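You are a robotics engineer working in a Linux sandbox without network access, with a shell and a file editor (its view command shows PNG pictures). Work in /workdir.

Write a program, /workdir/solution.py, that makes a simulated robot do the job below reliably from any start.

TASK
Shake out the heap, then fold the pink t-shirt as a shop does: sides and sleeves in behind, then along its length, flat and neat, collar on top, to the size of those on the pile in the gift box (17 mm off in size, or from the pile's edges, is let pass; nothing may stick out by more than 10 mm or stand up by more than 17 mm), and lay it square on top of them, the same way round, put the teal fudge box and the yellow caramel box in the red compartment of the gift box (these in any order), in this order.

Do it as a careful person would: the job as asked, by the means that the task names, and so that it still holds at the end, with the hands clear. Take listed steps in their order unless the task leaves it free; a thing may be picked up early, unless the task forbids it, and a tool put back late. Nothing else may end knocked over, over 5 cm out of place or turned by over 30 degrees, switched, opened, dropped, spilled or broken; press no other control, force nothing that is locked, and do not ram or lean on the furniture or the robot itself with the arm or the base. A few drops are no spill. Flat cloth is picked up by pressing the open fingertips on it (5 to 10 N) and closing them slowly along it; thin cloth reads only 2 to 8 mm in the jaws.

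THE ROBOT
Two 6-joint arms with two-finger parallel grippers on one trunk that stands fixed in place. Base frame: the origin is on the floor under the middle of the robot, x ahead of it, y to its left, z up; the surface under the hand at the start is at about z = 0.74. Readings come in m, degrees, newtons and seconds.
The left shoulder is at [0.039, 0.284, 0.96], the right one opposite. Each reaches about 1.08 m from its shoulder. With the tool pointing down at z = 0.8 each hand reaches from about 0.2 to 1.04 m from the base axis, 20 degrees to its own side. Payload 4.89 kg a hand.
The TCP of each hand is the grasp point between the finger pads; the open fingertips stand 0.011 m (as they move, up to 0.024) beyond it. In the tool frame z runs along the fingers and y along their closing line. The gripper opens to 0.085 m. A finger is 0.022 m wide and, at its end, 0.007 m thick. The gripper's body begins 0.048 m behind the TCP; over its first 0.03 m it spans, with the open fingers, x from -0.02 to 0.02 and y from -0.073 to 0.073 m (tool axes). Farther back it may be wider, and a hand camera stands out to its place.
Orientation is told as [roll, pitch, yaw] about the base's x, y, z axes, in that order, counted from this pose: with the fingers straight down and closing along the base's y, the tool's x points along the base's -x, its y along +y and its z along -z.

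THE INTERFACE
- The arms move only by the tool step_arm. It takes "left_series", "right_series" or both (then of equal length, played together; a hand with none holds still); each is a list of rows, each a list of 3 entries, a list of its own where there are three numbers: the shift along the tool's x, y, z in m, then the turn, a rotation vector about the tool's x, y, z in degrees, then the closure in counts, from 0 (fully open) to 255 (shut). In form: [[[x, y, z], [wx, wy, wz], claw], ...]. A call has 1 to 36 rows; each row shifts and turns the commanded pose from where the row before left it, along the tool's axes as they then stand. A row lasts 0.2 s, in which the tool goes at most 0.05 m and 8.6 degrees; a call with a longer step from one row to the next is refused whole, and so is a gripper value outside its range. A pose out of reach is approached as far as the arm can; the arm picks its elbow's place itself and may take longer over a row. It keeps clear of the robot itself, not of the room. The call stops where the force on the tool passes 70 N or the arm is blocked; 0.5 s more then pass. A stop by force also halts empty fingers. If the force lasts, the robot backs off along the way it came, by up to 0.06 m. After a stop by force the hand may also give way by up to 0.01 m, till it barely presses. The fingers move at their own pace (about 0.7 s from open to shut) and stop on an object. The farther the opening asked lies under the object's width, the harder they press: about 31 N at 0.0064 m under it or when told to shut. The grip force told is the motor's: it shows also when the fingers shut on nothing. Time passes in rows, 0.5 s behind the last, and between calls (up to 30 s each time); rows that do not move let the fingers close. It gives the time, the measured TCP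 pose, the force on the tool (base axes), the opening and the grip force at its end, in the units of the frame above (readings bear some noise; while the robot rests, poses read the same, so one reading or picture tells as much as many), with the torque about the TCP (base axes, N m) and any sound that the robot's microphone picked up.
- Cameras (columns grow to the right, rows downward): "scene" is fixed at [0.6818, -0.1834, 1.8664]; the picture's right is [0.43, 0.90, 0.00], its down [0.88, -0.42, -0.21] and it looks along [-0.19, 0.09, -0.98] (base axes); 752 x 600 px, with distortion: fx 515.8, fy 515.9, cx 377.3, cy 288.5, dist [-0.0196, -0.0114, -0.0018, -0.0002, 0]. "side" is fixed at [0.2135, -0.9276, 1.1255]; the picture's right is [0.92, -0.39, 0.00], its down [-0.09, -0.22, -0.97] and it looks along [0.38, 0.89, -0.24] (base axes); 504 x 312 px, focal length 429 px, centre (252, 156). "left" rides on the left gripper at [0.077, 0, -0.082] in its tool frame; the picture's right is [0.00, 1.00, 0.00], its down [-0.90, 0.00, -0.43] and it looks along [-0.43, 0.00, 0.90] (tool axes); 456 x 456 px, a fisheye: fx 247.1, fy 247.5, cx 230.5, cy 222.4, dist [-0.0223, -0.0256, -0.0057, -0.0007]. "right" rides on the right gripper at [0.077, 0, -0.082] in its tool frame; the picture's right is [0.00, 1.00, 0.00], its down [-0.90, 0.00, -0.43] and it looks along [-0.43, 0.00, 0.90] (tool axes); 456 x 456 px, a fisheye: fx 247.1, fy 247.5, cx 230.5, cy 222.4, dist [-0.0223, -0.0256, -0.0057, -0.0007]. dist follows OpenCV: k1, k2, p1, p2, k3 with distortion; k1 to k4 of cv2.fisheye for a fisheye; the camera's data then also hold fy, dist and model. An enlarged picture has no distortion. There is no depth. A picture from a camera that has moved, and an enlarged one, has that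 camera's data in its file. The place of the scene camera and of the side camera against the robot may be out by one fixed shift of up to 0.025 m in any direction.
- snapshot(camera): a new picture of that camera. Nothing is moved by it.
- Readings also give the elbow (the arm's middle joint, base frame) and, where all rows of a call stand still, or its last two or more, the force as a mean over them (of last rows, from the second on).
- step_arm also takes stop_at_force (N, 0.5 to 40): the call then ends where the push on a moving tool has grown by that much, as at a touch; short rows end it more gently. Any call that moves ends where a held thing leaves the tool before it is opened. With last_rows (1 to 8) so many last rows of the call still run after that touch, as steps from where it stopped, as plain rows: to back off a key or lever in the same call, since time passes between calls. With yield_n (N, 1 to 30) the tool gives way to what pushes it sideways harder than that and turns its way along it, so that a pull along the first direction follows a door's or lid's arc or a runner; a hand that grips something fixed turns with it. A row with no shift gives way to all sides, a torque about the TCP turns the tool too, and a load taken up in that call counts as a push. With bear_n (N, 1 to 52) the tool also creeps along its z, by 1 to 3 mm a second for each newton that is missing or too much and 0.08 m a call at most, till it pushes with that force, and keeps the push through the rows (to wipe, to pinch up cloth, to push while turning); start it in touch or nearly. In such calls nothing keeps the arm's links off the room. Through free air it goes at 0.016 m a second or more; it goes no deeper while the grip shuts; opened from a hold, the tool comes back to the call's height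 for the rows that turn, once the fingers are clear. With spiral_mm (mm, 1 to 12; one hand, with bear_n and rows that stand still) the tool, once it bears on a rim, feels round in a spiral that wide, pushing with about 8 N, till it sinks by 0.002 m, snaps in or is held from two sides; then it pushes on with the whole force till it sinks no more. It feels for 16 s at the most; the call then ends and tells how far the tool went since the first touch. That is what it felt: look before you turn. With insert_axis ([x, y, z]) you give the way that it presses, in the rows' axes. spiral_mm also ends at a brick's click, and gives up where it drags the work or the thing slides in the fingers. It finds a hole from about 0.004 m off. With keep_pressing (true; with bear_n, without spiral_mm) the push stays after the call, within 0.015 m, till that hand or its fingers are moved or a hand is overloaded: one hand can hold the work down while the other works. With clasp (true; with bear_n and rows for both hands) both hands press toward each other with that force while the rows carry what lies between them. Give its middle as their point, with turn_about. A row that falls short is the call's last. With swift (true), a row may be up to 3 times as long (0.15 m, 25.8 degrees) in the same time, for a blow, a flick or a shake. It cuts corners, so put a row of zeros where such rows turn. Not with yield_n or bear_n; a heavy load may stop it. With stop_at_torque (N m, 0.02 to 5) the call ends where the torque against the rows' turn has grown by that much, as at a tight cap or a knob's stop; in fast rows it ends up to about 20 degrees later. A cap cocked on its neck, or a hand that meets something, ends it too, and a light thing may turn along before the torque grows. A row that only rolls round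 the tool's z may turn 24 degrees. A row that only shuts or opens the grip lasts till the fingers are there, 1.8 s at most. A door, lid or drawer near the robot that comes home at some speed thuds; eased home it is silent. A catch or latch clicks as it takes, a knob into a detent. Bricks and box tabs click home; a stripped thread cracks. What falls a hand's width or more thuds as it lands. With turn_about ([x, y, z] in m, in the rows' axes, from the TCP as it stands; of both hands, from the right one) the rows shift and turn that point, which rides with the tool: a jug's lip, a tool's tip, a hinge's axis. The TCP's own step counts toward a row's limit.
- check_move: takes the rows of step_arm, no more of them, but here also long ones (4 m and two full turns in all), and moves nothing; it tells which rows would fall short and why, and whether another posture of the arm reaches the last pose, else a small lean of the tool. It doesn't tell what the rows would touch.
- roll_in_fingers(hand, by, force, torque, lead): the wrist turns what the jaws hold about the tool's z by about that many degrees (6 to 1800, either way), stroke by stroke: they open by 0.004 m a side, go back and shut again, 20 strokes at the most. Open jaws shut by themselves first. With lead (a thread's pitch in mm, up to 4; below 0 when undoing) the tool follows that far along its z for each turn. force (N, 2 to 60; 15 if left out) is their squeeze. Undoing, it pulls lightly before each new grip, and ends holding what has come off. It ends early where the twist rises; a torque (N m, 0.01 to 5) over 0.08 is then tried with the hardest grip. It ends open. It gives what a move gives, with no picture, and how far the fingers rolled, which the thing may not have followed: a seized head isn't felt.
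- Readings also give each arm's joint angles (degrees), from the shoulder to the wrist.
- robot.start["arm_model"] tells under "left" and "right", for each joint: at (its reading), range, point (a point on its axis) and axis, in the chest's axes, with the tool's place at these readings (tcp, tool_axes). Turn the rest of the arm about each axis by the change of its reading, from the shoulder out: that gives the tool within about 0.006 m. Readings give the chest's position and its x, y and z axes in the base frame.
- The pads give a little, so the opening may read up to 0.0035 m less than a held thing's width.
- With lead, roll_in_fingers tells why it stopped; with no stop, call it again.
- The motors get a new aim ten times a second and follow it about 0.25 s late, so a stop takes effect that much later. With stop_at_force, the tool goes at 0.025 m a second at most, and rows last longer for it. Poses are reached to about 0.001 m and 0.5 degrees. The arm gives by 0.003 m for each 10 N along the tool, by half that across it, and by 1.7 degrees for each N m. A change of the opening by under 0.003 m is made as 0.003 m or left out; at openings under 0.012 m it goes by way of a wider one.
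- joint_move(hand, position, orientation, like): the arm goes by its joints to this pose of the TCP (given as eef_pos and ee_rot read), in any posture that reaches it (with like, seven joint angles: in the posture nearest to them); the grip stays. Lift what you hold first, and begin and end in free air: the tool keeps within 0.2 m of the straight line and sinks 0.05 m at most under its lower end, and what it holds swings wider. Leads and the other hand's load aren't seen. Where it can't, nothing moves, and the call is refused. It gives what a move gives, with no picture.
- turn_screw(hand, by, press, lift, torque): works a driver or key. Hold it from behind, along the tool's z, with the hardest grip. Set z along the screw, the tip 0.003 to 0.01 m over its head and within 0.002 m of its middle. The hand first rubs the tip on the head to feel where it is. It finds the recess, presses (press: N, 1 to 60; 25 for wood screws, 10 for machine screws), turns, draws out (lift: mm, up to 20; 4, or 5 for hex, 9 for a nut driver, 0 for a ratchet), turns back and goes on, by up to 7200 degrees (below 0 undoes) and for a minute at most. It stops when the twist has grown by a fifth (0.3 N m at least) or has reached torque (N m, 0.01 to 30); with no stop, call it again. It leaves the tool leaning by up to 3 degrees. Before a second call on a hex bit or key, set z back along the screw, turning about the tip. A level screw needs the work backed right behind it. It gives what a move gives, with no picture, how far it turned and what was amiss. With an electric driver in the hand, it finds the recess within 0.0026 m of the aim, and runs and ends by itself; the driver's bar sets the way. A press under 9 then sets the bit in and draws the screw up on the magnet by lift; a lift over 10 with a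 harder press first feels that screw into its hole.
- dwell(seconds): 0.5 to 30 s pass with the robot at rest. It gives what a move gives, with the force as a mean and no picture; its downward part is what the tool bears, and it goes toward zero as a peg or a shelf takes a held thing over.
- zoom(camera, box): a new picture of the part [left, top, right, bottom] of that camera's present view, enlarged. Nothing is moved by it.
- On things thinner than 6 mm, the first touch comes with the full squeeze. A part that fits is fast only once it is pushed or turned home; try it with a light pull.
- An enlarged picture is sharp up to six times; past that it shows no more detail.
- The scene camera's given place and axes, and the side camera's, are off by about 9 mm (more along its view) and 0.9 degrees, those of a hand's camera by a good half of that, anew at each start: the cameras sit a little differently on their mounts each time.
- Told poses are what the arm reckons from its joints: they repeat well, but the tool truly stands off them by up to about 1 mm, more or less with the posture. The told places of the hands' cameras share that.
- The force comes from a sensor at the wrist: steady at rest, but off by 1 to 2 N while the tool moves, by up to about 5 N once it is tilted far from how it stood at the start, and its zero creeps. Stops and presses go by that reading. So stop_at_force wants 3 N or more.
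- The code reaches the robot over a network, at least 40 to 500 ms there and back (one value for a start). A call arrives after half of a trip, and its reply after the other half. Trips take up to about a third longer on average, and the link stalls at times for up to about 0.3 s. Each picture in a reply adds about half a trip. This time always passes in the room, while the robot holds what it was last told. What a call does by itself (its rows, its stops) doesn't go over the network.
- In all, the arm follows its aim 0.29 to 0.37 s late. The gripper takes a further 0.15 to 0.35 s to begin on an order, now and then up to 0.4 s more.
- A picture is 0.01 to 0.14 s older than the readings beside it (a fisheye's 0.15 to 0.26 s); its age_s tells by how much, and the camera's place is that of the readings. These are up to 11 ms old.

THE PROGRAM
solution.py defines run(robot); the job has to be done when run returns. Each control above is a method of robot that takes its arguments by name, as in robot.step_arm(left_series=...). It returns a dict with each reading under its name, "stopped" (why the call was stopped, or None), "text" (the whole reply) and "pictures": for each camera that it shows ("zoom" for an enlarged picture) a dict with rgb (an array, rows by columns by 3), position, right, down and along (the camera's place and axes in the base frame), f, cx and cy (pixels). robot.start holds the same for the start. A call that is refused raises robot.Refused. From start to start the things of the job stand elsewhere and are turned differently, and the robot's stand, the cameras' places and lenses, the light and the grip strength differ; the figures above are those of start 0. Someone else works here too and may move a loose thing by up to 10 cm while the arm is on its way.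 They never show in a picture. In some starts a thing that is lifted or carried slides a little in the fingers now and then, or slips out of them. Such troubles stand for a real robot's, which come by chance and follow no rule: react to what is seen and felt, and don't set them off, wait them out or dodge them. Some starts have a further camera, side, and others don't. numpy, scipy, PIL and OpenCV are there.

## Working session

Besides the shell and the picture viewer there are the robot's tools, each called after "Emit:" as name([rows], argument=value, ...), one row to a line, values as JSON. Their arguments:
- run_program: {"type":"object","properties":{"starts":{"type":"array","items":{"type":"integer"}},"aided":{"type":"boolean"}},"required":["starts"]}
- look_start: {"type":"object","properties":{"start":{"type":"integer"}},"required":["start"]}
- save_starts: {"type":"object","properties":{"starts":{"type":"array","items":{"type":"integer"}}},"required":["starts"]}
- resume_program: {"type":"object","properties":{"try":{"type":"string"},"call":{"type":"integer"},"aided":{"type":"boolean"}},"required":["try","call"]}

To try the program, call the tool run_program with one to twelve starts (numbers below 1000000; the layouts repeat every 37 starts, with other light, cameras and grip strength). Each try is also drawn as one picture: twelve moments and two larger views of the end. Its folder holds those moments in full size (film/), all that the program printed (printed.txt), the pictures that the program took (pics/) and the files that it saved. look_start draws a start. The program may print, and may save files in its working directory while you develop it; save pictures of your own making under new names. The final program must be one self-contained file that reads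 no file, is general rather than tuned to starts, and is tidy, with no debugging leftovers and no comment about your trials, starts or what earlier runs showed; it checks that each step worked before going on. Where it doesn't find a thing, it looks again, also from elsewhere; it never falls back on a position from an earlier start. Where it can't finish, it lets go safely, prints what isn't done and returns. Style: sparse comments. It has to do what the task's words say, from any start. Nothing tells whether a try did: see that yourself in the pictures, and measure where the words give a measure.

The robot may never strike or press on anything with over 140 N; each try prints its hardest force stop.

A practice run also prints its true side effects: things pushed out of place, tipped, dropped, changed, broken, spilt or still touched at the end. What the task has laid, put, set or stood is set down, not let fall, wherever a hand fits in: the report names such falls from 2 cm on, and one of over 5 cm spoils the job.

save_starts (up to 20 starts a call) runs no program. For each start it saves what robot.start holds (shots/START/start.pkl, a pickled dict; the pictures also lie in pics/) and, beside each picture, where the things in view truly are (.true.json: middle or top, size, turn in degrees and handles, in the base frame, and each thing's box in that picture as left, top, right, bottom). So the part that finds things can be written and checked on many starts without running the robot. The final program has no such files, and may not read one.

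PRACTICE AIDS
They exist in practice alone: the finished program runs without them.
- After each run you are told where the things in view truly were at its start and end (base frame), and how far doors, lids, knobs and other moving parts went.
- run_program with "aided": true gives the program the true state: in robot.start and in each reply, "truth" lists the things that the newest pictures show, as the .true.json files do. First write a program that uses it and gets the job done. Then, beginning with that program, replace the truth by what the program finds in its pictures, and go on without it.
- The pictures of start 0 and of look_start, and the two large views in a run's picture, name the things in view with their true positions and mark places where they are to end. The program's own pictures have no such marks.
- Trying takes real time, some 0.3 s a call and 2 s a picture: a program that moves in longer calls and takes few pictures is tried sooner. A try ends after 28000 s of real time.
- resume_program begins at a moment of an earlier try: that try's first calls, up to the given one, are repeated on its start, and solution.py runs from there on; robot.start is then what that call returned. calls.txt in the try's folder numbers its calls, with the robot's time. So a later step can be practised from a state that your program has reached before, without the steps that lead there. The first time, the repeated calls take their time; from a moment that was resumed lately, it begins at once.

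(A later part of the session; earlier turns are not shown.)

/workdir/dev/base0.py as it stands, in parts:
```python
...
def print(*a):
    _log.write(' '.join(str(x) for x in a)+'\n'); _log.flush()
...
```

```bash
cd /workdir && cat src/20_vision.py src/30_finding.py
```

```text
class View:
    """A picture with the camera that took it."""

    def __init__(self, picture):
        self.rgb = np.asarray(picture["rgb"])
        self.position = np.array(picture["position"], float)
        self.axes = np.array([picture[k] for k in ("right", "down", "along")], float).T
        self.focal = np.array([picture["f"], picture.get("fy", picture["f"])], float)
        self.centre = np.array([picture["cx"], picture["cy"]], float)
        self.model, self.dist = picture.get("model"), picture.get("dist")

    def project(self, points):
        x, y, z = np.moveaxis((np.asarray(points, float) - self.position) @ self.axes, -1, 0)
        if self.model == "fisheye":
            r = np.hypot(x, y) + 1e-12
            angle = np.minimum(np.arctan2(r, z), 1.3)
            scale = angle * np.polyval([*self.dist[::-1], 1.0], angle ** 2) / r
            return np.stack([x * scale, y * scale], -1) * self.focal + self.centre
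        x, y = x / np.maximum(z, 1e-3), y / np.maximum(z, 1e-3)
        if self.dist is not None:
            k1, k2, p1, p2, k3 = self.dist
            r2 = np.minimum(x * x + y * y, 1.5)
            scale = 1 + r2 * (k1 + r2 * (k2 + r2 * k3))
            x, y = x * scale + 2 * p1 * x * y + p2 * (r2 + 2 * x * x), y * scale + p1 * (r2 + 2 * y * y) + 2 * p2 * x * y
        return np.stack([x, y], -1) * self.focal + self.centre

    def plan(self, grid, z):
        """The picture as seen from straight above, true for what lies at height z; black where it has nothing."""
        at = self.project(grid.points(z)).astype(np.float32)
        return cv2.remap(self.rgb, at[..., 0], at[..., 1], cv2.INTER_LINEAR)

    def tints(self, grid, z):
        """Plans of the log ratios red to green and blue to green, counted from the table's grey, and of brightness."""
        rgb = cv2.GaussianBlur(self.rgb.astype(np.float32), (0, 0), 0.6)
        logs = np.log(rgb + 8.0)
        red, blue, light = logs[..., 0] - logs[..., 1], logs[..., 2] - logs[..., 1], rgb.max(-1)
        grey = (np.abs(red) < 0.12) & (blue > -0.12) & (blue < 0.25) & (light > 80) & (light < 250)
        if grey.sum() > 200:
            red, blue = red - np.median(red[grey]), blue - np.median(blue[grey])
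        at = self.project(grid.points(z)).astype(np.float32)
        return Tints(*(cv2.remap(layer, at[..., 0], at[..., 1], cv2.INTER_LINEAR) for layer in (red, blue, light)))


class Tints:
    def __init__(self, red, blue, light):
        self.red, self.blue, self.light = red, blue, light

    def pink(self):
        washed = (self.light >= 248) & ((self.red > 0.08) | (self.red > 0.04) & (self.blue > 0.0))
        return ((self.red > 0.19) | washed) & (self.red < 0.62) & (self.blue > -0.04) & (self.light > 45)

    def scarlet(self):
        return (self.red > 0.55) & (self.blue > -0.28) & (self.light > 55)

    def pale(self):
        return (np.abs(self.red) < 0.17) & (self.blue > -0.24) & (self.light > 85)

    def teal(self):
        return (self.red < -0.25) & (self.light > 60)

    def yellow(self):
        return (self.blue + self.red < -0.3) & (self.blue < -0.35) & (self.red > -0.15) & (self.red < 0.35) & (self.light > 120)


class Grid:
    """A map of the table: rows run against the heading, columns to its right."""

    def __init__(self, centre, half, cell, yaw=0.0):
        self.centre, self.cell = np.array(centre[:2], float), cell
        self.shape = tuple(int(round(2 * h / cell)) + 1 for h in np.broadcast_to(half, 2))
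        self.axes = -np.array([perp(heading(yaw)), heading(yaw)])
        self.middle = (np.array(self.shape[::-1]) - 1) / 2

    def place(self, pixels):
        return self.centre + (np.asarray(pixels, float) - self.middle) @ self.axes * self.cell

    def pixel(self, places):
        return (np.asarray(places, float)[..., :2] - self.centre) @ self.axes.T / self.cell + self.middle

    def points(self, z):
        rows, columns = np.mgrid[:self.shape[0], :self.shape[1]]
        return np.dstack([self.place(np.dstack([columns, rows])), np.broadcast_to(z, self.shape)])

    def disc(self, radius):
        size = 2 * max(1, int(round(radius / self.cell))) + 1
        return cv2.getStructuringElement(cv2.MORPH_ELLIPSE, (size, size))

    def opened(self, mask, radius):
        return cv2.morphologyEx(mask.astype(np.uint8), cv2.MORPH_OPEN, self.disc(radius)) > 0

    def closed(self, mask, radius):
        return cv2.morphologyEx(mask.astype(np.uint8), cv2.MORPH_CLOSE, self.disc(radius)) > 0

    def grown(self, mask, radius):
        return cv2.dilate(mask.astype(np.uint8), self.disc(radius)) > 0

    def blobs(self, mask, least, most=np.inf):
        """The connected parts with an area in that range, largest first, their holes filled."""
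        labels = ndimage.label(mask)[0]
        areas = np.bincount(labels.ravel())[1:] * self.cell ** 2
        return [ndimage.binary_fill_holes(labels == i + 1) for i in np.argsort(-areas) if least <= areas[i] <= most]

    def centroid(self, mask):
        return self.place(ndimage.center_of_mass(mask)[::-1])

    def outline(self, mask):
        contours = cv2.findContours(mask.astype(np.uint8), cv2.RETR_EXTERNAL, cv2.CHAIN_APPROX_NONE)[0]
        return self.place(max(contours, key=cv2.contourArea)[:, 0])


class Frame:
    """A place and heading on the table: u runs along the heading, v to its left."""

    def __init__(self, origin, yaw, length=0.0, width=0.0):
        self.origin, self.yaw, self.length, self.width = np.array(origin[:2], float), yaw, length, width
        self.along, self.left = heading(yaw), perp(heading(yaw))

    def at(self, u, v=0.0):
        return self.origin + u * self.along + v * self.left

    def of(self, places):
        return (np.asarray(places)[..., :2] - self.origin) @ np.array([self.along, self.left]).T


def rectangle(points, facing):
    """The least rectangle round the points; its long side heads within a quarter turn of facing."""
    centre, (length, width), yaw = cv2.minAreaRect((points * 1000).astype(np.float32))
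    if width > length:
        length, width, yaw = width, length, yaw + 90
    return Frame(np.array(centre) / 1000, facing + wrap(yaw - facing, 180), length / 1000, width / 1000)


def boxed(outline, frame):
    """The frame, at its heading, set round the outline."""
    low, high = frame.of(outline).min(0), frame.of(outline).max(0)
    return Frame(frame.at(*(low + high) / 2), frame.yaw, *(high - low))


def squared(outline, frame, band=(-0.35, 0.3)):
    """The frame turned onto the outline's midline within a band of its length, and set round the outline."""
    for _ in range(2):
        u, v = frame.of(outline).T
        stations = np.linspace(*band, 12) * np.ptp(u) + (u.min() + u.max()) / 2
        middles = [(v[near].min() + v[near].max()) / 2 for near in np.abs(u - stations[:, None]) < 0.004]
        frame = Frame(frame.origin, frame.yaw + np.degrees(np.arctan(np.polyfit(stations, middles, 1)[0])))
    return boxed(outline, frame)


def farthest(points, way):
    return points[np.argmax(points @ way)]


def find_cloth(view, around, half, cell=0.001, z=TABLE + 0.005):
    """The outline of the pink shirt, or None."""
    grid = Grid(around, half, cell)
    tints = view.tints(grid, z)
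    pink = grid.opened(tints.pink(), 0.004)
    sheen = grid.closed(pink, 0.015) & (tints.light > 190) & ((tints.red > 0.04) | (tints.light > 252))
    blobs = grid.blobs(pink | grid.opened(pink | sheen, 0.004), 0.008)
    return grid.outline(blobs[0]) if blobs else None


def print_area(view, outline, z):
    """How much of the red print on the shirt's front shows within an outline."""
    grid = Grid(outline.mean(0), 0.35, 0.002)
    inside = cv2.fillPoly(np.zeros(grid.shape, np.uint8), [grid.pixel(outline).astype(np.int32)], 1)
    return (grid.opened(view.tints(grid, z).scarlet(), 0.006) & (inside > 0)).sum() * grid.cell ** 2


def find_pile(view, around, half, cell=0.001):
    """The outline of the pile's top shirt: a pale rectangle round a red print."""
    grid = Grid(around, half, cell)
    tints = view.tints(grid, PILE_TOP)
    pale = grid.opened(tints.pale(), 0.004)
    for top in grid.blobs(pale, 0.025, 0.055):
        pile = rectangle(grid.outline(top), 0.0)
        printed = (top & tints.scarlet()).sum() * cell ** 2 > 0.001
        if printed and top.sum() * cell ** 2 > 0.85 * pile.length * pile.width and pile.length < 1.5 * pile.width:
            return grid.outline(top)
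    return None


def find_compartment(view, pile):
    """The long red floor beside the pile, heading to the pile's left."""
    grid = Grid(pile.origin, 0.3, 0.001)
    for blob in grid.blobs(grid.opened(view.tints(grid, BOX_FLOOR + 0.012).scarlet(), 0.004), 0.006, 0.025):
        floor = rectangle(grid.outline(blob), pile.yaw + 90)
        if floor.length > 3 * floor.width and floor.length > 0.8 * pile.width:
            return floor
    return None


def refind_compartment(view, floor):
    """The red floor near where it was, though sweets may cover part of it."""
    grid = Grid(floor.origin, (0.27, 0.18), 0.001, floor.yaw)
    red = grid.opened(view.tints(grid, BOX_FLOOR + 0.012).scarlet(), 0.002)
    size = np.array([floor.length, floor.width])
    cover = ndimage.uniform_filter(red.astype(float), (size / grid.cell).astype(int))
    if cover.max() < 0.25:
        return None
    peak = Frame(grid.place(np.unravel_index(cover.argmax(), cover.shape)[::-1]), floor.yaw)
    points = grid.place(np.argwhere(red)[:, ::-1])
    found = rectangle(points[(np.abs(peak.of(points)) < size / 2 + (0.03, 0.012)).all(1)], floor.yaw)
    return found if np.abs(size - (found.length, found.width)).max() < 0.014 else None


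def find_box(view, around, half, cell=0.001):
    """The pile, heading away from the compartment, and the compartment; or None."""
    outline = find_pile(view, around, half, cell)
    floor = None if outline is None else find_compartment(view, rectangle(outline, 0.0))
    if floor is None:
        return None
    pile = boxed(outline, Frame(floor.origin, floor.yaw - 90))
    left, right = long_sides(outline, pile)
    return Frame(pile.at(0.003, (left + right) / 2), pile.yaw, pile.length + 0.007, left - right + 0.009), floor


def find_table_edge(view, pile):
    """The table's near edge to the right of the gift box, heading into the table; None where it isn't seen."""
    best, edge = 0.45, None
    for yaw in pile.yaw + np.arange(-14, 14.1, 1.0):
        grid = Grid(pile.at(-0.3, -0.42), (0.16, 0.2), 0.004, yaw)
        tints = view.tints(grid, TABLE)
        seen = tints.light > 12
        floor = np.where(tints.light < 70, 1.0, np.clip((-tints.blue - 0.06) / 0.1, 0, 1))
        rise = ((floor[2:] - floor[:-2]) * (seen[2:] & seen[:-2])).mean(1)
        rise = np.convolve(rise, [0.25, 0.5, 0.25], "same")
        if rise.max() > best:
            best, edge = rise.max(), Frame(grid.place([grid.middle[0], np.argmax(rise) + 1]), yaw)
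    return edge


def find_cuff(view, outline, z):
    """The square-ended, stitched tab that sticks out of the cloth.

    Gives a score, a frame that heads outward from the tab's end, and the side of its longer edge: the sleeve's top.
    """
    tree, inside = cKDTree(outline), outline.mean(0)
    grid = Grid(inside, 0.35, 0.001)
    shade = np.log(cv2.GaussianBlur(view.plan(grid, z).astype(np.float32).sum(-1), (0, 0), 0.8) + 10)
    rim = np.array([(0.0, v) for v in np.linspace(-0.031, 0.031, 11)]
                   + [(-u, side * 0.039) for side in (1, -1) for u in (0.008, 0.014, 0.02, 0.028, 0.036)])
    band = np.mgrid[-0.02:-0.0025:0.001, -0.03:0.031:0.002][..., None]
    best = (-np.inf, None, 0)
    for first in outline[::3]:
        for second in outline[np.abs(np.linalg.norm(outline - first, axis=1) - 0.06) < 0.0007]:
            tab = Frame((first + second) / 2, bearing(second - first) - 90)
            if tab.along @ unit(tab.origin - inside) > 0.6:
                off = tree.query(tab.at(rim[:, :1], rim[:, 1:]))[0]
                left, right = rms(off[11:16]), rms(off[16:])
                misfit = 0.5 * rms(off[:11]) + 0.6 * rms(off[[11, 12, 16, 17]]) + min(left, right)
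                misfit += max(0.0, 0.01 - tree.query([tab.at(0, 0.085), tab.at(0, -0.085)])[0].min())
                across = cv2.remap(shade, grid.pixel(tab.at(*band)).astype(np.float32), None, cv2.INTER_LINEAR)
                across = ndimage.uniform_filter1d(across, 5, axis=1)
                stitch = np.percentile((np.minimum(across[:-8], across[8:]) - across[4:-4]).max(0), 20)
                score = 80 * min(stitch, 0.1) - 1000 * misfit
                if score > best[0]:
                    best = (score, tab, np.sign(right - left))
    return best


def find_sweet(view, around, half, colour, z):
    """The upper face of a sweet box, its top at height z."""
    grid = Grid(around, half, max(0.001, np.max(half) / 450))
    parts = grid.opened(getattr(view.tints(grid, z), colour)(), 0.002)
    for group in grid.blobs(grid.grown(parts, 0.012), 0.0035, 0.0095):
        lid = rectangle(grid.place(np.argwhere(group & parts)[:, ::-1]), 90.0)
        if 1.4 < lid.length / lid.width < 3.5 and 0.06 < lid.length < 0.1:
            return fitted(view, lid, z, (SWEET_LENGTH, SWEET_WIDTH if lid.width > 0.031 else SWEET_HEIGHT))
    return None


def fitted(view, frame, z, size):
    """The frame moved and turned onto the sharpest edges that lie about its size apart."""
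    best = (-1.0, frame)
    for yaw in frame.yaw + np.arange(-7, 7.1, 1.0):
        grid = Grid(frame.origin, np.array(size) / 2 + 0.014, 0.0005, yaw)
        plan, pairs = view.plan(grid, z).astype(float), []
        for profile, extent in zip((plan[:, 34:-34].mean(1), plan[34:-34].mean(0)), size):
            edge = np.linalg.norm(ndimage.gaussian_filter1d(profile, 2, axis=0, order=1), axis=1)
            gaps = range(int(0.93 * extent / grid.cell), int(1.07 * extent / grid.cell) + 1)
            pairs.append(max((min(edge[i], edge[i + n]) + 0.2 * (edge[i] + edge[i + n]), i + n / 2, n) for n in gaps
                             for i in range(len(edge) - n) if abs(2 * i + n + 1 - len(edge)) * grid.cell < 0.007))
        sharpness, middle, gaps = np.array(pairs).T
        if sharpness.sum() > best[0]:
            best = (sharpness.sum(), Frame(grid.place(middle[::-1]), yaw, *gaps * grid.cell))
    return best[1]


def shift_between(first, second, around, half, z):
    """How far the things round a place lie in the second view from where they lie in the first."""
    grid = Grid(around, half, 0.001)
    plans = [cv2.GaussianBlur(view.tints(grid, z).red.clip(0, 0.6), (0, 0), 1.5) for view in (first, second)]
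    margin = 35
    match = cv2.matchTemplate(plans[1], plans[0][margin:-margin, margin:-margin], cv2.TM_CCOEFF_NORMED)
    _, quality, _, best = cv2.minMaxLoc(match)
    return (np.array(best) - margin) @ grid.axes * grid.cell if quality > 0.85 else None


def hem_corners(outline, frame):
    """The far corners of the shirt, left and right."""
    return [farthest(outline, frame.along + side * frame.left) for side in (1, -1)]


def open_hem(outline, frame):
    """A frame at the middle of the hem, if the shirt's lower part lies open and square at its far end."""
    left, right = hem_corners(outline, frame)
    hem = Frame((left + right) / 2, bearing(left - right) - 90, 0.0, norm(left - right))
    lower = hem.of(outline)[hem.of(outline)[:, 0] > -0.13]
    area = cv2.contourArea(cv2.convexHull((1000 * lower).astype(np.float32))) / 1e6
    square = 0.9 < area / (0.13 * hem.width) < 1.2 and lower[:, 0].max() < 0.022 and np.ptp(lower[:, 1]) < 0.36
    return hem if square and 0.28 < hem.width < 0.336 and abs(wrap(hem.yaw - frame.yaw)) < 25 else None


def body_of(outline, frame):
    """A frame at the middle of the hem, heading away from the collar, with the size of the shirt's body; or None."""
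    left, right = hem_corners(outline, frame)
    shirt = Frame((left + right) / 2, bearing(left - right) - 90)
    u, v = shirt.of(outline).T
    edges = [(u < -0.05) & (u > -0.2) & (side * v > 0.04) for side in (1, -1)]
    if min(edge.sum() for edge in edges) < 60:
        return None
    fits = [np.polyfit(u[edge], v[edge], 1) for edge in edges]
    slope, offset = np.mean(fits, 0)
    width = np.polyval(fits[0] - fits[1], -0.13)
    shirt = Frame(shirt.at(0, offset), shirt.yaw + np.degrees(np.arctan(slope)))
    u, v = shirt.of(outline).T
    hem = u[(np.abs(v) < 0.35 * width) & (u > -0.1)]
    return Frame(shirt.at(np.median(hem)), shirt.yaw, np.median(hem) - u.min(), width) if len(hem) else None


def long_sides(outline, frame):
    """Where a folded shirt's left and right sides mostly run."""
    u, v = frame.of(outline).T
    return [np.median(v[(side * v > 0.3 * frame.width) & (np.abs(u) < 0.4 * frame.length)]) for side in (1, -1)]


def sticking_out(outline, frame):
    """How far anything stands out of a folded shirt's sides."""
    (left, right), v = long_sides(outline, frame), frame.of(outline)[:, 1]
    return max(v.max() - left, right - v.min())


def lopsided(outline, frame):
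    """How far the shoulders differ from their mirror image."""
    points = frame.of(outline)
    shoulders = points[(points[:, 0] < 0.1 - frame.length) & (np.abs(points[:, 1]) < 0.14)]
    return float(cKDTree(points).query(shoulders * (1, -1))[0].max())
```

```bash
cd /workdir && cat src/40_site.py src/60_sweets.py src/70_run.py; cat build.sh; cat dev/end.py dev/var.py dev/spy.py; cat dev/sum.sh
```

```text
class Eyes:
    """The hand cameras, with how far each sits off its told place."""

    LOOKOUTS = (((0.58, 0.24, 0), (0.62, -0.33, 0)), ((0.8, 0.3, -20), (0.8, -0.3, 20)),
                ((0.45, 0.45, 30), (0.45, -0.5, -40)), ((0.55, 0.1, -60), (0.7, -0.55, 90)))

    def __init__(self, arms):
        self.arms = arms
        self.offset = {h: np.zeros(3) for h in HANDS}

    def view(self, hand):
        view = View(self.arms.robot.snapshot(camera=hand)["pictures"][hand])
        view.position += self.arms.axes(hand) @ self.offset[hand]
        return view

    def over(self, hand, place, height, yaw):
        """The pose that holds a camera at a height above a place, or as near to it as the arm gets upright."""
        base = self.arms.base[hand][:2]
        tool = np.asarray(place[:2]) + 0.077 * heading(yaw)
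        tool = base + unit(tool - base) * np.clip(norm(tool - base), 0.3, 0.84)
        return Pose(np.append(tool, TABLE + height - 0.082), self.arms.yaw_for(hand, tool, yaw), (0, 0), 0)

    def look(self, hand, place, height, yaw, others=None):
        self.arms.travel({hand: self.over(hand, place, height, yaw), **(others or {})}, settle=1)
        return self.view(hand)

    def look_round(self):
        """Yields both hands' pictures of the table, from one pair of places after another."""
        for places in self.LOOKOUTS:
            self.arms.travel({h: Pose((x, y, TABLE + 0.42), yaw, (0, 0), 0) for h, (x, y, yaw) in zip(HANDS, places)}, 1)
            yield [self.view(h) for h in HANDS]

    def search(self, finder, name):
        found = first_found(finder(view) for views in self.look_round() for view in views)
        if found is None:
            raise Setback(f"{name} is nowhere to be seen")
        return found

    def true_up(self, places, heights):
        """Sees the same things from one spot with each hand turned both ways: half their shift is the camera's error."""
        arms, views = self.arms, {h: [] for h in places}
        away = {h: p[:2] - arms.base[h][:2] for h, p in places.items()}
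        spots = {h: arms.base[h][:2] + unit(d) * np.clip(norm(d), 0.42, 0.8) for h, d in away.items()}
        for turn in (-90, 90):
            arms.travel({h: self.over(h, spot, heights[h], arms.arm_bearing(h, spot) + turn) for h, spot in spots.items()}, 1)
            for h in places:
                views[h].append(self.view(h))
        for h, (first, second) in views.items():
            shift = shift_between(first, second, places[h], 0.17, places[h][2])
            if shift is not None and norm(shift) < 0.04:
                half = np.append(shift / 2, 0.0)
                self.offset[h] -= arms.axes(h).T @ half
                first.position += half
                second.position -= half
        return views

    def true_height(self, hand, place, z, half, yaw, others):
        """Sees a flat thing from either side: its shift tells how far the camera's height is off."""
        first, second = (self.look(hand, place + side * 0.12 * perp(heading(yaw)), 0.42, yaw, others) for side in (1, -1))
        shift, base = shift_between(first, second, place, half, z), (second.position - first.position)[:2]
        if shift is not None and norm(base) > 0.1:
            error = (first.position[2] - z) * (1 / (1 - shift @ base / norm(base) ** 2) - 1)
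            self.offset[hand] += self.arms.axes(hand).T @ (np.clip(error, -0.025, 0.025) * UP)


class Site:
    """Where the pile and the compartment are, and the bench: the clear stretch of table to their right."""

    WHOLE_TABLE = ((0.7, 0.0), (0.6, 0.85), 0.003)

    def __init__(self, arms):
        self.arms, self.eyes = arms, Eyes(arms)
        box = cloth = None
        for views in self.eyes.look_round():
            box = box or first_found(find_box(view, *self.WHOLE_TABLE) for view in views)
            cloth = first_found(find_cloth(view, *self.WHOLE_TABLE) for view in views[::-1])
            if box and cloth is not None:
                break
        else:
            raise Setback("the gift box or the shirt is nowhere to be seen")
        self.pile, self.compartment = box
        head_on = abs(self.pile.yaw) < 20
        self.edge = find_table_edge(views[1], self.pile) or Frame(self.pile.at(-0.275), 0.0 if head_on else self.pile.yaw)
        self.bench = self.choose_bench([0] if head_on else range(-50, 51, 5))
        self.hem_line = max([0.405] + [u for u in np.arange(0.405, 0.431, 0.005) if self.stretch(self.bench, u) < 1.03])
        self.heap = cloth.mean(0)
        places = {"left": np.append(self.pile.at(-0.03), PILE_TOP), "right": np.append(self.heap, TABLE + 0.01)}
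        self.heap_views = self.eyes.true_up(places, {"left": 0.42, "right": 0.38})["right"]
        self.eyes.true_height("left", self.pile.origin, PILE_TOP, 0.085, self.pile.yaw, {"right": arms.parked("right")})

    def stretch(self, bench, u):
        """The farthest that an arm has to reach to fold a shirt with its hem at u."""
        places = {"left": ((0, 0.143), (-0.02, 0.015), (-0.29, -0.225)), "right": ((0, -0.143), (-0.29, 0.225))}
        return max(norm(bench.at(u + du, v) - self.arms.base[h][:2]) for h in HANDS for du, v in places[h])

    def choose_bench(self, turns):
        """The frame, from collar to hem, in which the flat shirt fits beside the box and both arms reach it best."""
        edge, choices = self.edge, []
        shape = np.array([(u, side * v) for u, v in ((0, 0.09), (0.1, 0.25), (0.16, 0.22), (0.45, 0.17)) for side in (1, -1)])
        for turn in turns:
            u, v = Frame((0, 0), turn).at(shape[:, :1], shape[:, 1:]).T
            for depth in np.arange(0.012, 0.3, 0.01) if np.ptp(v) < 0.565 else ():
                bench = Frame(edge.at(depth - u.min()), edge.yaw + turn)
                overlap = self.pile.of(bench.at(shape[:, :1], shape[:, 1:]))[:, 1].max() + 0.153
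                bench = Frame(bench.origin - overlap / (edge.left @ self.pile.left) * edge.left, bench.yaw)
                near = max(0.0, 0.345 - bench.origin[0])
                choices.append((max(self.stretch(bench, 0.42), 0.975) + 0.001 * abs(bench.yaw) + 0.1 * depth + 2 * near, bench))
        return min(choices, key=lambda choice: choice[0])[1]

    def at(self, u, v, height):
        return np.append(self.bench.at(u, v), TABLE + height)

    def view_box(self, u, v):
        outward = self.pile.origin - self.arms.base["left"][:2]
        yaw = bearing(outward) if norm(outward) > 0.85 else self.pile.yaw
        return self.eyes.look("left", self.pile.at(u, v), 0.42, yaw, {"right": self.arms.parked("right")})

    def measure_pile(self):
        for v in (0.0, 0.0, 0.06):
            box = find_box(self.view_box(-0.05, v), self.pile.origin, 0.32)
            box = box or self.eyes.search(lambda view: find_box(view, *self.WHOLE_TABLE), "the pile")
            moved = norm(box[0].origin - self.pile.origin)
            self.pile, self.compartment = box
            if moved < 0.04:
                return

    def follow_box(self, u=-0.05):
        """Finds the box again by its compartment, now that the pile is covered; gives the picture."""
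        for v in (0.0, 0.06, -0.06):
            view = self.view_box(u, v)
            floor = refind_compartment(view, self.compartment)
            if floor is not None:
                if norm(floor.origin - self.compartment.origin) > 0.006:
                    place = floor.at(*self.compartment.of(self.pile.origin))
                    self.pile, self.compartment = Frame(place, floor.yaw - 90, self.pile.length, self.pile.width), floor
                return view
        raise Setback("the compartment is nowhere to be seen")

    def on_board(self, place, margin=0.0):
        along, across = self.compartment.of(place)
        return abs(along) < 0.135 + margin and abs(across + 0.104) < 0.21 + margin

    def on_bench(self, place):
        return not self.on_board(place, 0.05) and self.edge.of(place)[0] > 0.02


class Packer:
    """Puts the sweet boxes in the compartment, one in each half."""

    def __init__(self, site):
        self.site, self.arms, self.eyes = site, site.arms, site.eyes
        self.packed = {}
        self.view = site.follow_box(-0.15)

    def footing(self, place):
        floor = self.site.compartment
        if (np.abs(floor.of(place)) < (floor.length / 2, floor.width / 2)).all():
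            return BOX_FLOOR
        return BOARD_TOP if self.site.on_board(place) else TABLE

    def inside(self, lid):
        floor = self.site.compartment
        corners = floor.of([lid.at(u * lid.length / 2, v * lid.width / 2) for u in (1, -1) for v in (1, -1)])
        return (np.abs(corners) < (floor.length / 2 + 0.003, floor.width / 2 + 0.003)).all()

    def locate(self, colour):
        """Finds a sweet box, and measures it from straight above with the hand that is to take it."""
        top = BOARD_TOP + SWEET_HEIGHT
        lid = find_sweet(self.view, self.site.compartment.origin, 0.3, colour, top)
        for turn in (0, 0, 40, -40):
            if lid is None:
                lid = self.eyes.search(lambda view: find_sweet(view, *Site.WHOLE_TABLE[:2], colour, top), f"the {colour} box")
            expected = lid.origin
            hand, other = HANDS[::1 if expected[1] > -0.1 else -1]
            view = self.eyes.look(hand, expected, 0.33, self.site.pile.yaw + turn, {other: self.arms.parked(other)})
            lid = find_sweet(view, expected, 0.2, colour, self.footing(expected) + SWEET_HEIGHT)
            if lid is not None and norm(lid.origin - expected) < 0.02:
                return hand, lid
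        raise Missed(f"the {colour} box couldn't be measured")

    def against_wall(self, lid):
        """Whether the gift box's wall leaves no room for a finger at one of the sweet box's ends."""
        along, across = self.site.compartment.of([lid.at(u, v) for u in (0.06, -0.06) for v in (0.011, -0.011)]).T
        return ((np.abs(along) < 0.13) & (across < 0.032)).any()

    def grip_pose(self, place, turn, yaw, tilt, height):
        lean, width = tilt * heading(yaw), SWEET_LENGTH if turn % 180 else SWEET_WIDTH
        return Pose(fingertips_at(place, self.footing(place) + height, yaw, lean, width + 0.005), yaw, lean)

    def choose_grip(self, hand, lid, place, yaw, turns, tilts):
        """The turn to the box, the two yaws and the least tilt about the closing line with which the arm moves it there."""
        arms = self.arms
        for tilt in tilts:
            ways = [(turn, arms.yaw_for(hand, lid.origin, lid.yaw + turn)) for turn in turns]
            for turn, way in sorted(ways, key=lambda pair: abs(pair[1] - arms.arm_bearing(hand, lid.origin))):
                ends = (way, way if yaw is None else arms.yaw_for(hand, place, yaw))
                poses = [self.grip_pose(p, turn, end, tilt, z) for p, end in zip((lid.origin, place), ends) for z in (0, 0.06)]
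                if abs(way - arms.arm_bearing(hand, lid.origin)) < 150 and all(arms.fits(hand, q.p, q.lean) for q in poses):
                    return turn, ends, tilt
        return None

    def move(self, hand, lid, place, turn, yaws, tilt):
        """Takes a sweet box by its ends or its sides, and sets it down at a place."""
        arms = self.arms
        width = SWEET_LENGTH if turn % 180 else lid.width
        wide = claw_for(width + 0.014)
        high, low, down, up = (self.grip_pose(lid.origin, turn, yaws[0], tilt, z) for z in (0.1, 0.031, 0.006, 0.055))
        arms.travel({hand: high.after(Pose(claw=wide))})
        held = arms.go({hand: low}) and arms.go({hand: down}, stop_at_force=5)
        if held:
            arms.work_claws([hand], [claw_for(width - 0.007)])
            held = abs(arms.opening(hand) - width) < 0.006 and arms.now[hand + "_grasp_force"] > 5
        if held:
            over, low, down = (self.grip_pose(place, turn, yaws[1], tilt, z) for z in (0.051, 0.031, 0.0))
            held = arms.go({hand: [up, over, low]})
            if arms.opening(hand) > width - 0.005:
                arms.go({hand: down}, stop_at_force=3)
        arms.work_claws([hand], [wide])
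        arms.go({hand: Pose(arms.position(hand) - 0.07 * arms.axes(hand)[:, 2])})
        if not held:
            raise Missed("the fingers didn't keep hold of it")

    def pack(self, colour):
        site, misses = self.site, 0
        for _ in range(8):
            try:
                hand, lid = self.locate(colour)
                taken = [site.compartment.of(other.origin)[0] for other in self.packed.values()]
                side = -np.sign(taken[0]) if taken else np.sign(site.compartment.of(lid.origin)[0] + 1e-6)
                place = site.compartment.at(side * 0.056)
                grip = self.choose_grip(hand, lid, place, site.pile.yaw, (90, 270), (0, 4, -4, 8, 12, 16, 20, 25))
                by_sides = misses == 2 or self.against_wall(lid)
                if grip is None or by_sides:
                    turns, misses = (0, 180) if by_sides else (0, 90, 180, 270), 0
                    place = site.compartment.at(-0.22)
                    grip = self.choose_grip(hand, lid, place, None, turns, sorted(range(-30, 31, 5), key=abs))
                if grip is None:
                    raise Setback(f"the {colour} box is out of reach")
                self.move(hand, lid, place, *grip)
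            except Missed:
                misses += 1
            self.view = site.follow_box(-0.15)
            lid = find_sweet(self.view, site.compartment.origin, 0.3, colour, BOX_FLOOR + SWEET_HEIGHT)
            if lid is not None and self.inside(lid):
                self.packed[colour] = lid
                return
        raise Setback(f"the {colour} box couldn't be put in")


def run(robot):
    arms = Arms(robot)
    undone = ["folding the shirt and laying it on the pile", "packing the teal fudge box", "packing the yellow caramel box"]
    try:
        site = Site(arms)
        site.measure_pile()
        Folder(site).work()
        undone.pop(0)
        packer = Packer(site)
        for colour in ("teal", "yellow"):
            packer.pack(colour)
            undone.pop(0)
    except (Setback, robot.Refused) as setback:
        print(f"Stopped, as {setback}. Not done: {', '.join(undone)}.")
    arms.travel({h: arms.parked(h).after(Pose(claw=0)) for h in HANDS})
#!/bin/bash
cd /workdir
if [ -n "$1" ]; then cat src/*.py dev/dbg.py dev/known.py dev/spy.py "$@" > solution.py; else cat src/*.py > solution.py; fi
def report(tag):
    T=G.robot.th('pink'); P=G.robot.th('white'); F=Frame(P['centre'],P['yaw']+90)
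    LOG('RESULT',tag,'top',T['top_z'],'corners',(1000*F.of(T['corners'])).round().astype(int).tolist(),'z',[round(1000*c[2])-794 for c in T['corners']],'hem',(1000*F.of(T['own_corners'][:2])).round().astype(int).tolist(),'neck',(1000*F.of(T['neck'])).round())
def _edges(s,view,o,frame,z,*a):
    if frame is not G.site.pile: return
    u,v=frame.of(o).T
    LOG('EDGES',(1000*(np.array([u.max(),-u.min(),v.max(),-v.min()])-np.repeat([frame.length,frame.width],2)/2)).round())
    extra(np.append(frame.origin,0.8),0.2,('side',))
    if G.robot.T: report('')
wrapm(Folder,'see_bundle',before=_edges)
wrapm(Folder,'pat',before=lambda s: G.robot.T and report('laid'))
class Late(Exception): pass
def _late(s):
    if time.time()-G.robot.t0>G.V.get('wall',1e9): raise Late
wrapm(Folder,'take_up',before=_late)
def main(robot):
    idx=which(robot.start['pictures']['scene']); G.V=V={**VAR.get('all',{}),**VAR.get(idx,{})}; LOG('VAR',idx,V)
    for k,x in V.items(): setattr(Folder,k,x)
    if not V.get('sweets'): Packer.pack=lambda *a: None
    _run(robot)
VAR={'all':dict(wall=2300,sweets=1)}

import pickle, traceback
_run=run
class G: views={}; last=None; robot=None; site=None; V={}
def wrapm(cls,name,after=None,before=None):
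    f=getattr(cls,name)
    def g(s,*a,**k):
        if before: before(s,*a,**k)
        r=f(s,*a,**k)
        if after: after(s,r,*a,**k)
        return r
    g.__name__=name; setattr(cls,name,g)
def fr(f): return None if f is None else f'({f.origin[0]:.4f},{f.origin[1]:.4f}) yaw {f.yaw:.1f} size {f.length:.4f} x {f.width:.4f}'
def _gap(A,ways,**kw):
    still={h:(A.position(h),A.axes(h)) for h in HANDS}
    g=min(A.gap({**still,**t}) for t,_ in A.path({h:w if isinstance(w,list) else [w] for h,w in ways.items()},0.05,15.0))
    if g<0.02: LOG('  gap',round(g,3))
wrapm(Arms,'go',before=_gap)
def _view(s,v,h):
    G.last=v; G.views[G.robot.n]=dict(v.__dict__)
wrapm(Eyes,'view',_view)
def plan(c,half,z,yaw): cv2.imwrite(f'plan_{G.robot.n:03d}.png',G.last.plan(Grid(c,half,0.001,yaw),z)[:,:,::-1])
def extra(p,half,cams=('side',)):
    for name in cams:
        c=G.robot.start['pictures'].get(name)
        if not c: continue
        v=View(c); u=v.project(p); r=half*c['f']/norm(p-v.position); H,Wd=v.rgb.shape[:2]; ry=r*(0.6 if name=='side' else 0.9)
        box=[int(x) for x in (max(0,u[0]-r),max(0,u[1]-ry),min(Wd,u[0]+r),min(H,u[1]+ry))]
        if box[2]-box[0]>30 and box[3]-box[1]>30:
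            cv2.imwrite(f'{name}_{G.robot.n:03d}.png',G.robot.zoom(camera=name,box=box)['pictures']['zoom']['rgb'][:,:,::-1])
wrapm(Eyes,'true_height',lambda s,r,h,*a: LOG('HEIGHT',h,s.offset[h].round(4)))
def _site(s,r,a): G.site=s; LOG('SITE',{h:o.round(4) for h,o in s.eyes.offset.items()},'bench',fr(s.bench),'edge',fr(s.edge)); LOG('STYLE',round(s.hem_line,3),'bench',s.bench.origin.round(3),round(s.bench.yaw))
wrapm(Site,'__init__',_site)
wrapm(Site,'measure_pile',lambda s,r: LOG('PILE',fr(s.pile),'| COMP',fr(s.compartment)))
def _follow(s,r,*a): LOG('FOLLOW',fr(s.pile),'| COMP',fr(s.compartment)); plan(s.pile.at(-0.06),0.24,PILE_TOP+0.018,s.pile.yaw)
wrapm(Site,'follow_box',_follow)
def _see(s,r,z=0.745,h=0):
    plan(s.middle,0.3,z,s.bench.yaw); q=s.bench.of(r[1]); LOG('SEEN',q.min(0).round(3),q.max(0).round(3),'body',fr(b:=body_of(r[1],s.bench)),b and 'lop %.3f'%lopsided(r[1],b))
wrapm(Folder,'see',_see)
wrapm(Folder,'fold_grips',lambda s,r,*a: LOG('GRIPS',r and {h:(round(y),l.round()) for h,(y,l) in r.items()}))
def _bundle(s,view,o,frame,z,*a):
    b=squared(o,frame); LOG('BUNDLE',fr(b),'out %.4f print %.4f'%(sticking_out(o,b),print_area(view,o,z)),'vs pile',G.site.pile.of(b.origin).round(4),round(b.yaw-G.site.pile.yaw,1))
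wrapm(Folder,'see_bundle',before=_bundle)
for _n in 'take_up shake_by_one_cuff take_second_cuff shake_by_both_cuffs smooth fold_left fold_right fold_length lay_on_pile pat check_pile take_from_box put_down'.split():
    wrapm(Folder,_n,before=lambda s,*a,_n=_n: LOG('STEP',_n,'call',G.robot.n))
wrapm(Folder,'see_laid',lambda s,r,*a: plan(s.middle+0.05*s.bench.left,0.3,0.75,s.bench.yaw))
wrapm(Packer,'move',before=lambda s,h,l,p,*a: LOG('MOVE',h,p.round(3),a))
def _locate(s,r,c):
    T=G.robot.T and G.robot.th(c); LOG('LID',c,r[0],fr(r[1]),*(['err',(1000*r[1].of(T['centre'][:2])).round(1),round(wrap(r[1].yaw-T['yaw'],180),1)] if T else []))
wrapm(Packer,'locate',_locate)
_fc=find_cuff
def find_cuff(*a):
    r=_fc(*a); LOG('CUFF %.1f'%r[0],fr(r[1]),r[2]); return r
_si=Setback.__init__
def _init(s,*a): _si(s,*a); LOG('SETBACK',type(s).__name__,*a)
Setback.__init__=_init
def main(robot): _run(robot)
def run(robot):
    G.robot=robot=Spy(robot)
    try: main(robot)
    except Exception:
        LOG(traceback.format_exc())
        if type(robot.r).__name__=='Fake': raise
    finally: pickle.dump(G.views,open('views.pkl','wb'))
#!/bin/bash
cd /workdir
for d in runs/$1_start*; do echo "== $d $(grep -o 'wall [0-9]*' $d/log.txt | tail -1)"; grep -E "^(${2:-BUNDLE|EDGES|RESULT|SETB|.*Error|  gap|VAR|.*Late|     > .*(leant|blocked|reach|70)})" $d/log.txt | cut -c1-190; done
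```

```bash
cd /workdir && dev/sum.sh 032 'BUNDLE|EDGES|RESULT  ' | cut -c1-200; cat dev/bund.py
```

```text
== runs/032_start10 wall 2783
BUNDLE (0.7183,-0.1399) yaw -0.6 size 0.2034 x 0.1813 out 0.0078 print 0.0033 vs pile [ 0.0245 -0.4035] 41.5
EDGES [-3. -7.  7.  8.]
RESULT  top 0.823 corners [[-105, 86], [-107, -77], [92, -89], [75, 106]] z [9, 13, 20, -5] hem [[97, 36], [85, -48]] neck [85. 36.]
BUNDLE (0.9717,0.1762) yaw -43.4 size 0.2208 x 0.2035 out 0.0054 print 0.0040 vs pile [0.0011 0.0009] -1.4
BUNDLE (0.7345,-0.1081) yaw 4.2 size 0.2234 x 0.1870 out 0.0047 print 0.0035 vs pile [ 0.014  -0.3695] 46.1
EDGES [ 5. -8.  9. 18.]
RESULT  top 0.824 corners [[-97, 79], [-103, -81], [99, -110], [100, 96]] z [19, 14, 5, 9] hem [[90, 67], [71, -15]] neck [105.  -5.]
BUNDLE (0.9743,0.1692) yaw -43.0 size 0.2281 x 0.2157 out 0.0107 print 0.0041 vs pile [ 0.0071 -0.003 ] -1.1
== runs/032_start13 wall 1535
BUNDLE (0.6745,-0.2257) yaw 1.9 size 0.2082 x 0.1700 out 0.0020 print 0.0033 vs pile [ 0.2126 -0.3816] 10.1
EDGES [ 4. -2.  8. -1.]
RESULT  top 0.829 corners [[-104, -73], [110, -72], [89, 101], [-107, 80]] z [10, 9, 7, 15] hem [[84, 38], [61, -33]] neck [108.   4.]
BUNDLE (0.5216,0.1844) yaw -5.5 size 0.2262 x 0.1929 out 0.0081 print 0.0039 vs pile [0.003  0.0026] 2.7
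== runs/032_start14 wall 2755
BUNDLE (0.6953,-0.1783) yaw 2.5 size 0.2243 x 0.1769 out 0.0030 print 0.0034 vs pile [ 0.2107 -0.3888] 6.3
EDGES [  2.   8.  11. -14.]
RESULT  top 0.823 corners [[-118, 86], [-108, -81], [108, -70], [91, 110]] z [5, 8, 12, -7] hem [[58, 25], [38, -13]] neck [104.  17.]
BUNDLE (0.5086,0.2350) yaw -2.1 size 0.2415 x 0.1847 out 0.0122 print 0.0004 vs pile [-0.0036  0.011 ] 1.7
BUNDLE (0.6825,-0.1821) yaw -0.0 size 0.2190 x 0.2120 out 0.0160 print 0.0035 vs pile [ 0.1993 -0.3925] 3.9
EDGES [-4.  8. 17. -4.]
RESULT  top 0.823 corners [[-118, 93], [-104, -89], [93, -74], [90, 106]] z [5, 10, 8, 7] hem [[65, 67], [73, -37]] neck [96. 20.]
BUNDLE (0.5048,0.2353) yaw 1.2 size 0.2318 x 0.1958 out 0.0030 print 0.0037 vs pile [-0.0066  0.0117] 5.2
== runs/032_start15 wall 2535
BUNDLE (0.7826,-0.1685) yaw -2.9 size 0.2200 x 0.2337 out 0.0192 print 0.0029 vs pile [-0.0576 -0.4174] 0.4
== runs/032_start18 wall 2506
BUNDLE (0.7295,-0.1129) yaw -3.5 size 0.2299 x 0.1869 out 0.0029 print 0.0034 vs pile [ 0.1434 -0.3743] 0.7
EDGES [ 0.  1. 12.  1.]
RESULT  top 0.823 corners [[-112, 87], [-94, -95], [108, -70], [89, 102]] z [11, 9, 17, 3] hem [[75, 31], [91, -33]] neck [105.  16.]
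BUNDLE (0.6122,0.2750) yaw 0.7 size 0.2250 x 0.1944 out 0.0034 print 0.0038 vs pile [-0.0014  0.0042] 4.9
== runs/032_start19 wall 1429
BUNDLE (0.7257,-0.0918) yaw 2.2 size 0.2292 x 0.1708 out 0.0021 print 0.0035 vs pile [ 0.199  -0.3779] 7.9
EDGES [ 7. -5.  5. -4.]
RESULT  top 0.827 corners [[-99, -80], [116, -69], [105, 93], [-106, 84]] z [4, 11, 4, 15] hem [[86, 17], [73, -21]] neck [112.  18.]
BUNDLE (0.5715,0.3072) yaw -4.7 size 0.2304 x 0.1881 out 0.0060 print 0.0039 vs pile [0.0058 0.0037] 1.1
== runs/032_start2 wall 2632
BUNDLE (0.7258,-0.1796) yaw 4.8 size 0.2260 x 0.1796 out 0.0103 print 0.0033 vs pile [-0.0478 -0.4232] 46.4
EDGES [-3.  5. 13. -1.]
RESULT  top 0.826 corners [[-110, 83], [-111, -83], [97, -84], [82, 108]] z [8, 10, 13, 5] hem [[78, 40], [44, -64]] neck [97. 25.]
BUNDLE (1.0418,0.1120) yaw -37.5 size 0.2292 x 0.2028 out 0.0054 print 0.0031 vs pile [-0.0053  0.0047] 4.1
== runs/032_start40 wall 1474
BUNDLE (0.7263,-0.1566) yaw -0.4 size 0.2076 x 0.1830 out 0.0021 print 0.0035 vs pile [ 0.0353 -0.4355] -9.5
EDGES [ 7.  4.  2. -0.]
RESULT  top 0.822 corners [[-105, 90], [-109, -80], [116, -66], [100, 95]] z [15, 7, 10, 3] hem [[64, 52], [60, -35]] neck [113.  11.]
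BUNDLE (0.6231,0.2681) yaw 11.4 size 0.2379 x 0.1862 out 0.0018 print 0.0041 vs pile [0.0006 0.0002] 2.3
== runs/032_start44 wall 2348
BUNDLE (0.7198,-0.0885) yaw 1.1 size 0.2099 x 0.1787 out 0.0028 print 0.0033 vs pile [ 0.1198 -0.4009] 4.0
EDGES [-6. 10. -3. 14.]
RESULT  top 0.823 corners [[-116, -86], [92, -104], [98, 85], [-106, 84]] z [6, 6, 1, 20] hem [[65, 29], [57, -75]] neck [102.   5.]
BUNDLE (0.6130,0.3125) yaw -6.0 size 0.2358 x 0.2000 out 0.0052 print 0.0038 vs pile [-0.0073 -0.0058] -3.1
== runs/032_start5 wall 2303
BUNDLE (0.7263,-0.1439) yaw -0.3 size 0.2319 x 0.1894 out 0.0053 print 0.0031 vs pile [ 0.2065 -0.3602] 6.8
EDGES [12.  7.  7. -1.]
RESULT  top 0.825 corners [[-104, -86], [114, -77], [107, 89], [-116, 76]] z [15, 4, 3, 7] hem [[54, 49], [46, -48]] neck [114.  10.]
BUNDLE (0.5676,0.2440) yaw -3.9 size 0.2483 x 0.1947 out 0.0048 print 0.0039 vs pile [0.001 0.005] 3.2
== runs/032_start53 wall 1388
BUNDLE (0.6569,-0.2180) yaw -0.1 size 0.2169 x 0.1749 out 0.0067 print 0.0036 vs pile [ 0.0915 -0.3991] -0.1
EDGES [-2. -2. -1. -5.]
RESULT  top 0.827 corners [[-104, 91], [-104, -76], [106, -85], [98, 85]] z [13, 12, 13, 20] hem [[89, 38], [73, -11]] neck [104.  -2.]
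BUNDLE (0.5660,0.1846) yaw -1.8 size 0.2297 x 0.1801 out 0.0023 print 0.0038 vs pile [0.0006 0.0034] -1.8
== runs/032_start54 wall 1474
BUNDLE (0.6952,-0.1664) yaw -1.3 size 0.2099 x 0.1869 out 0.0093 print 0.0030 vs pile [ 0.004  -0.4217] 1.4
EDGES [-2. -2.  8. -3.]
RESULT  top 0.824 corners [[-104, 93], [-103, -82], [104, -61], [94, 92]] z [14, 15, 17, 9] hem [[90, 24], [81, -34]] neck [99. 25.]
BUNDLE (0.7108,0.2600) yaw -1.1 size 0.2243 x 0.1923 out 0.0062 print 0.0038 vs pile [-0.0007  0.005 ] 1.6
"""bund.py RUN [max]: strip, bundle (and pile) crops for each fold"""
import sys,glob,re,cv2,numpy as np
cells=[]
for d in sorted(sum((glob.glob(f'/workdir/runs/{r}_start*') if '_' not in r else [f'/workdir/runs/{r}'] for r in sys.argv[1:]),[])):
    t=open(d+'/log.txt').read(); n=0; step=''; seq=[]
    for l in t.split('\n'):
        m=re.match(r'\[(\d+)\]',l)
        if m: n=int(m[1])
        if l.startswith('STEP'): step=l.split()[1]
        if l.startswith('SEEN') and step=='fold_length': seq=[n]
        if l.startswith('BUNDLE'):
            if step=='lay_on_pile': seq=seq[:1]+[n]; cells.append([d,seq,l])
            else: cells[-1][1].append(n)
ims=[]
for d,seq,l in cells:
    row=[]
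    for k,n in enumerate(seq):
        im=cv2.imread(max(f for f in glob.glob(d+'/plan_*.png') if int(f[-7:-4])<=n))
        row.append(cv2.resize(im[70:530,180:420],(136,260),interpolation=cv2.INTER_AREA) if k==0 else im[170:430,190:410] if k==1 else im[50:310,125:355])
    if len(row)<3: row.append(np.zeros((260,230,3),np.uint8))
    row=np.hstack(row[:3]); cv2.putText(row,d.split('start')[1],(2,16),0,0.55,(0,0,0),2); ims.append(row)
ims+=[np.zeros_like(ims[0])]*(-len(ims)%3)
cv2.imwrite('/workdir/dev/v.jpg',np.vstack([np.hstack(ims[i:i+3]) for i in range(0,len(ims),3)]),[1,88])
```

```bash
cd /workdir && python3 dev/bund.py 032 && python3 -c "
import cv2; print(cv2.imread('dev/v.jpg').shape)"
```

```text
(1300, 1758, 3)
```

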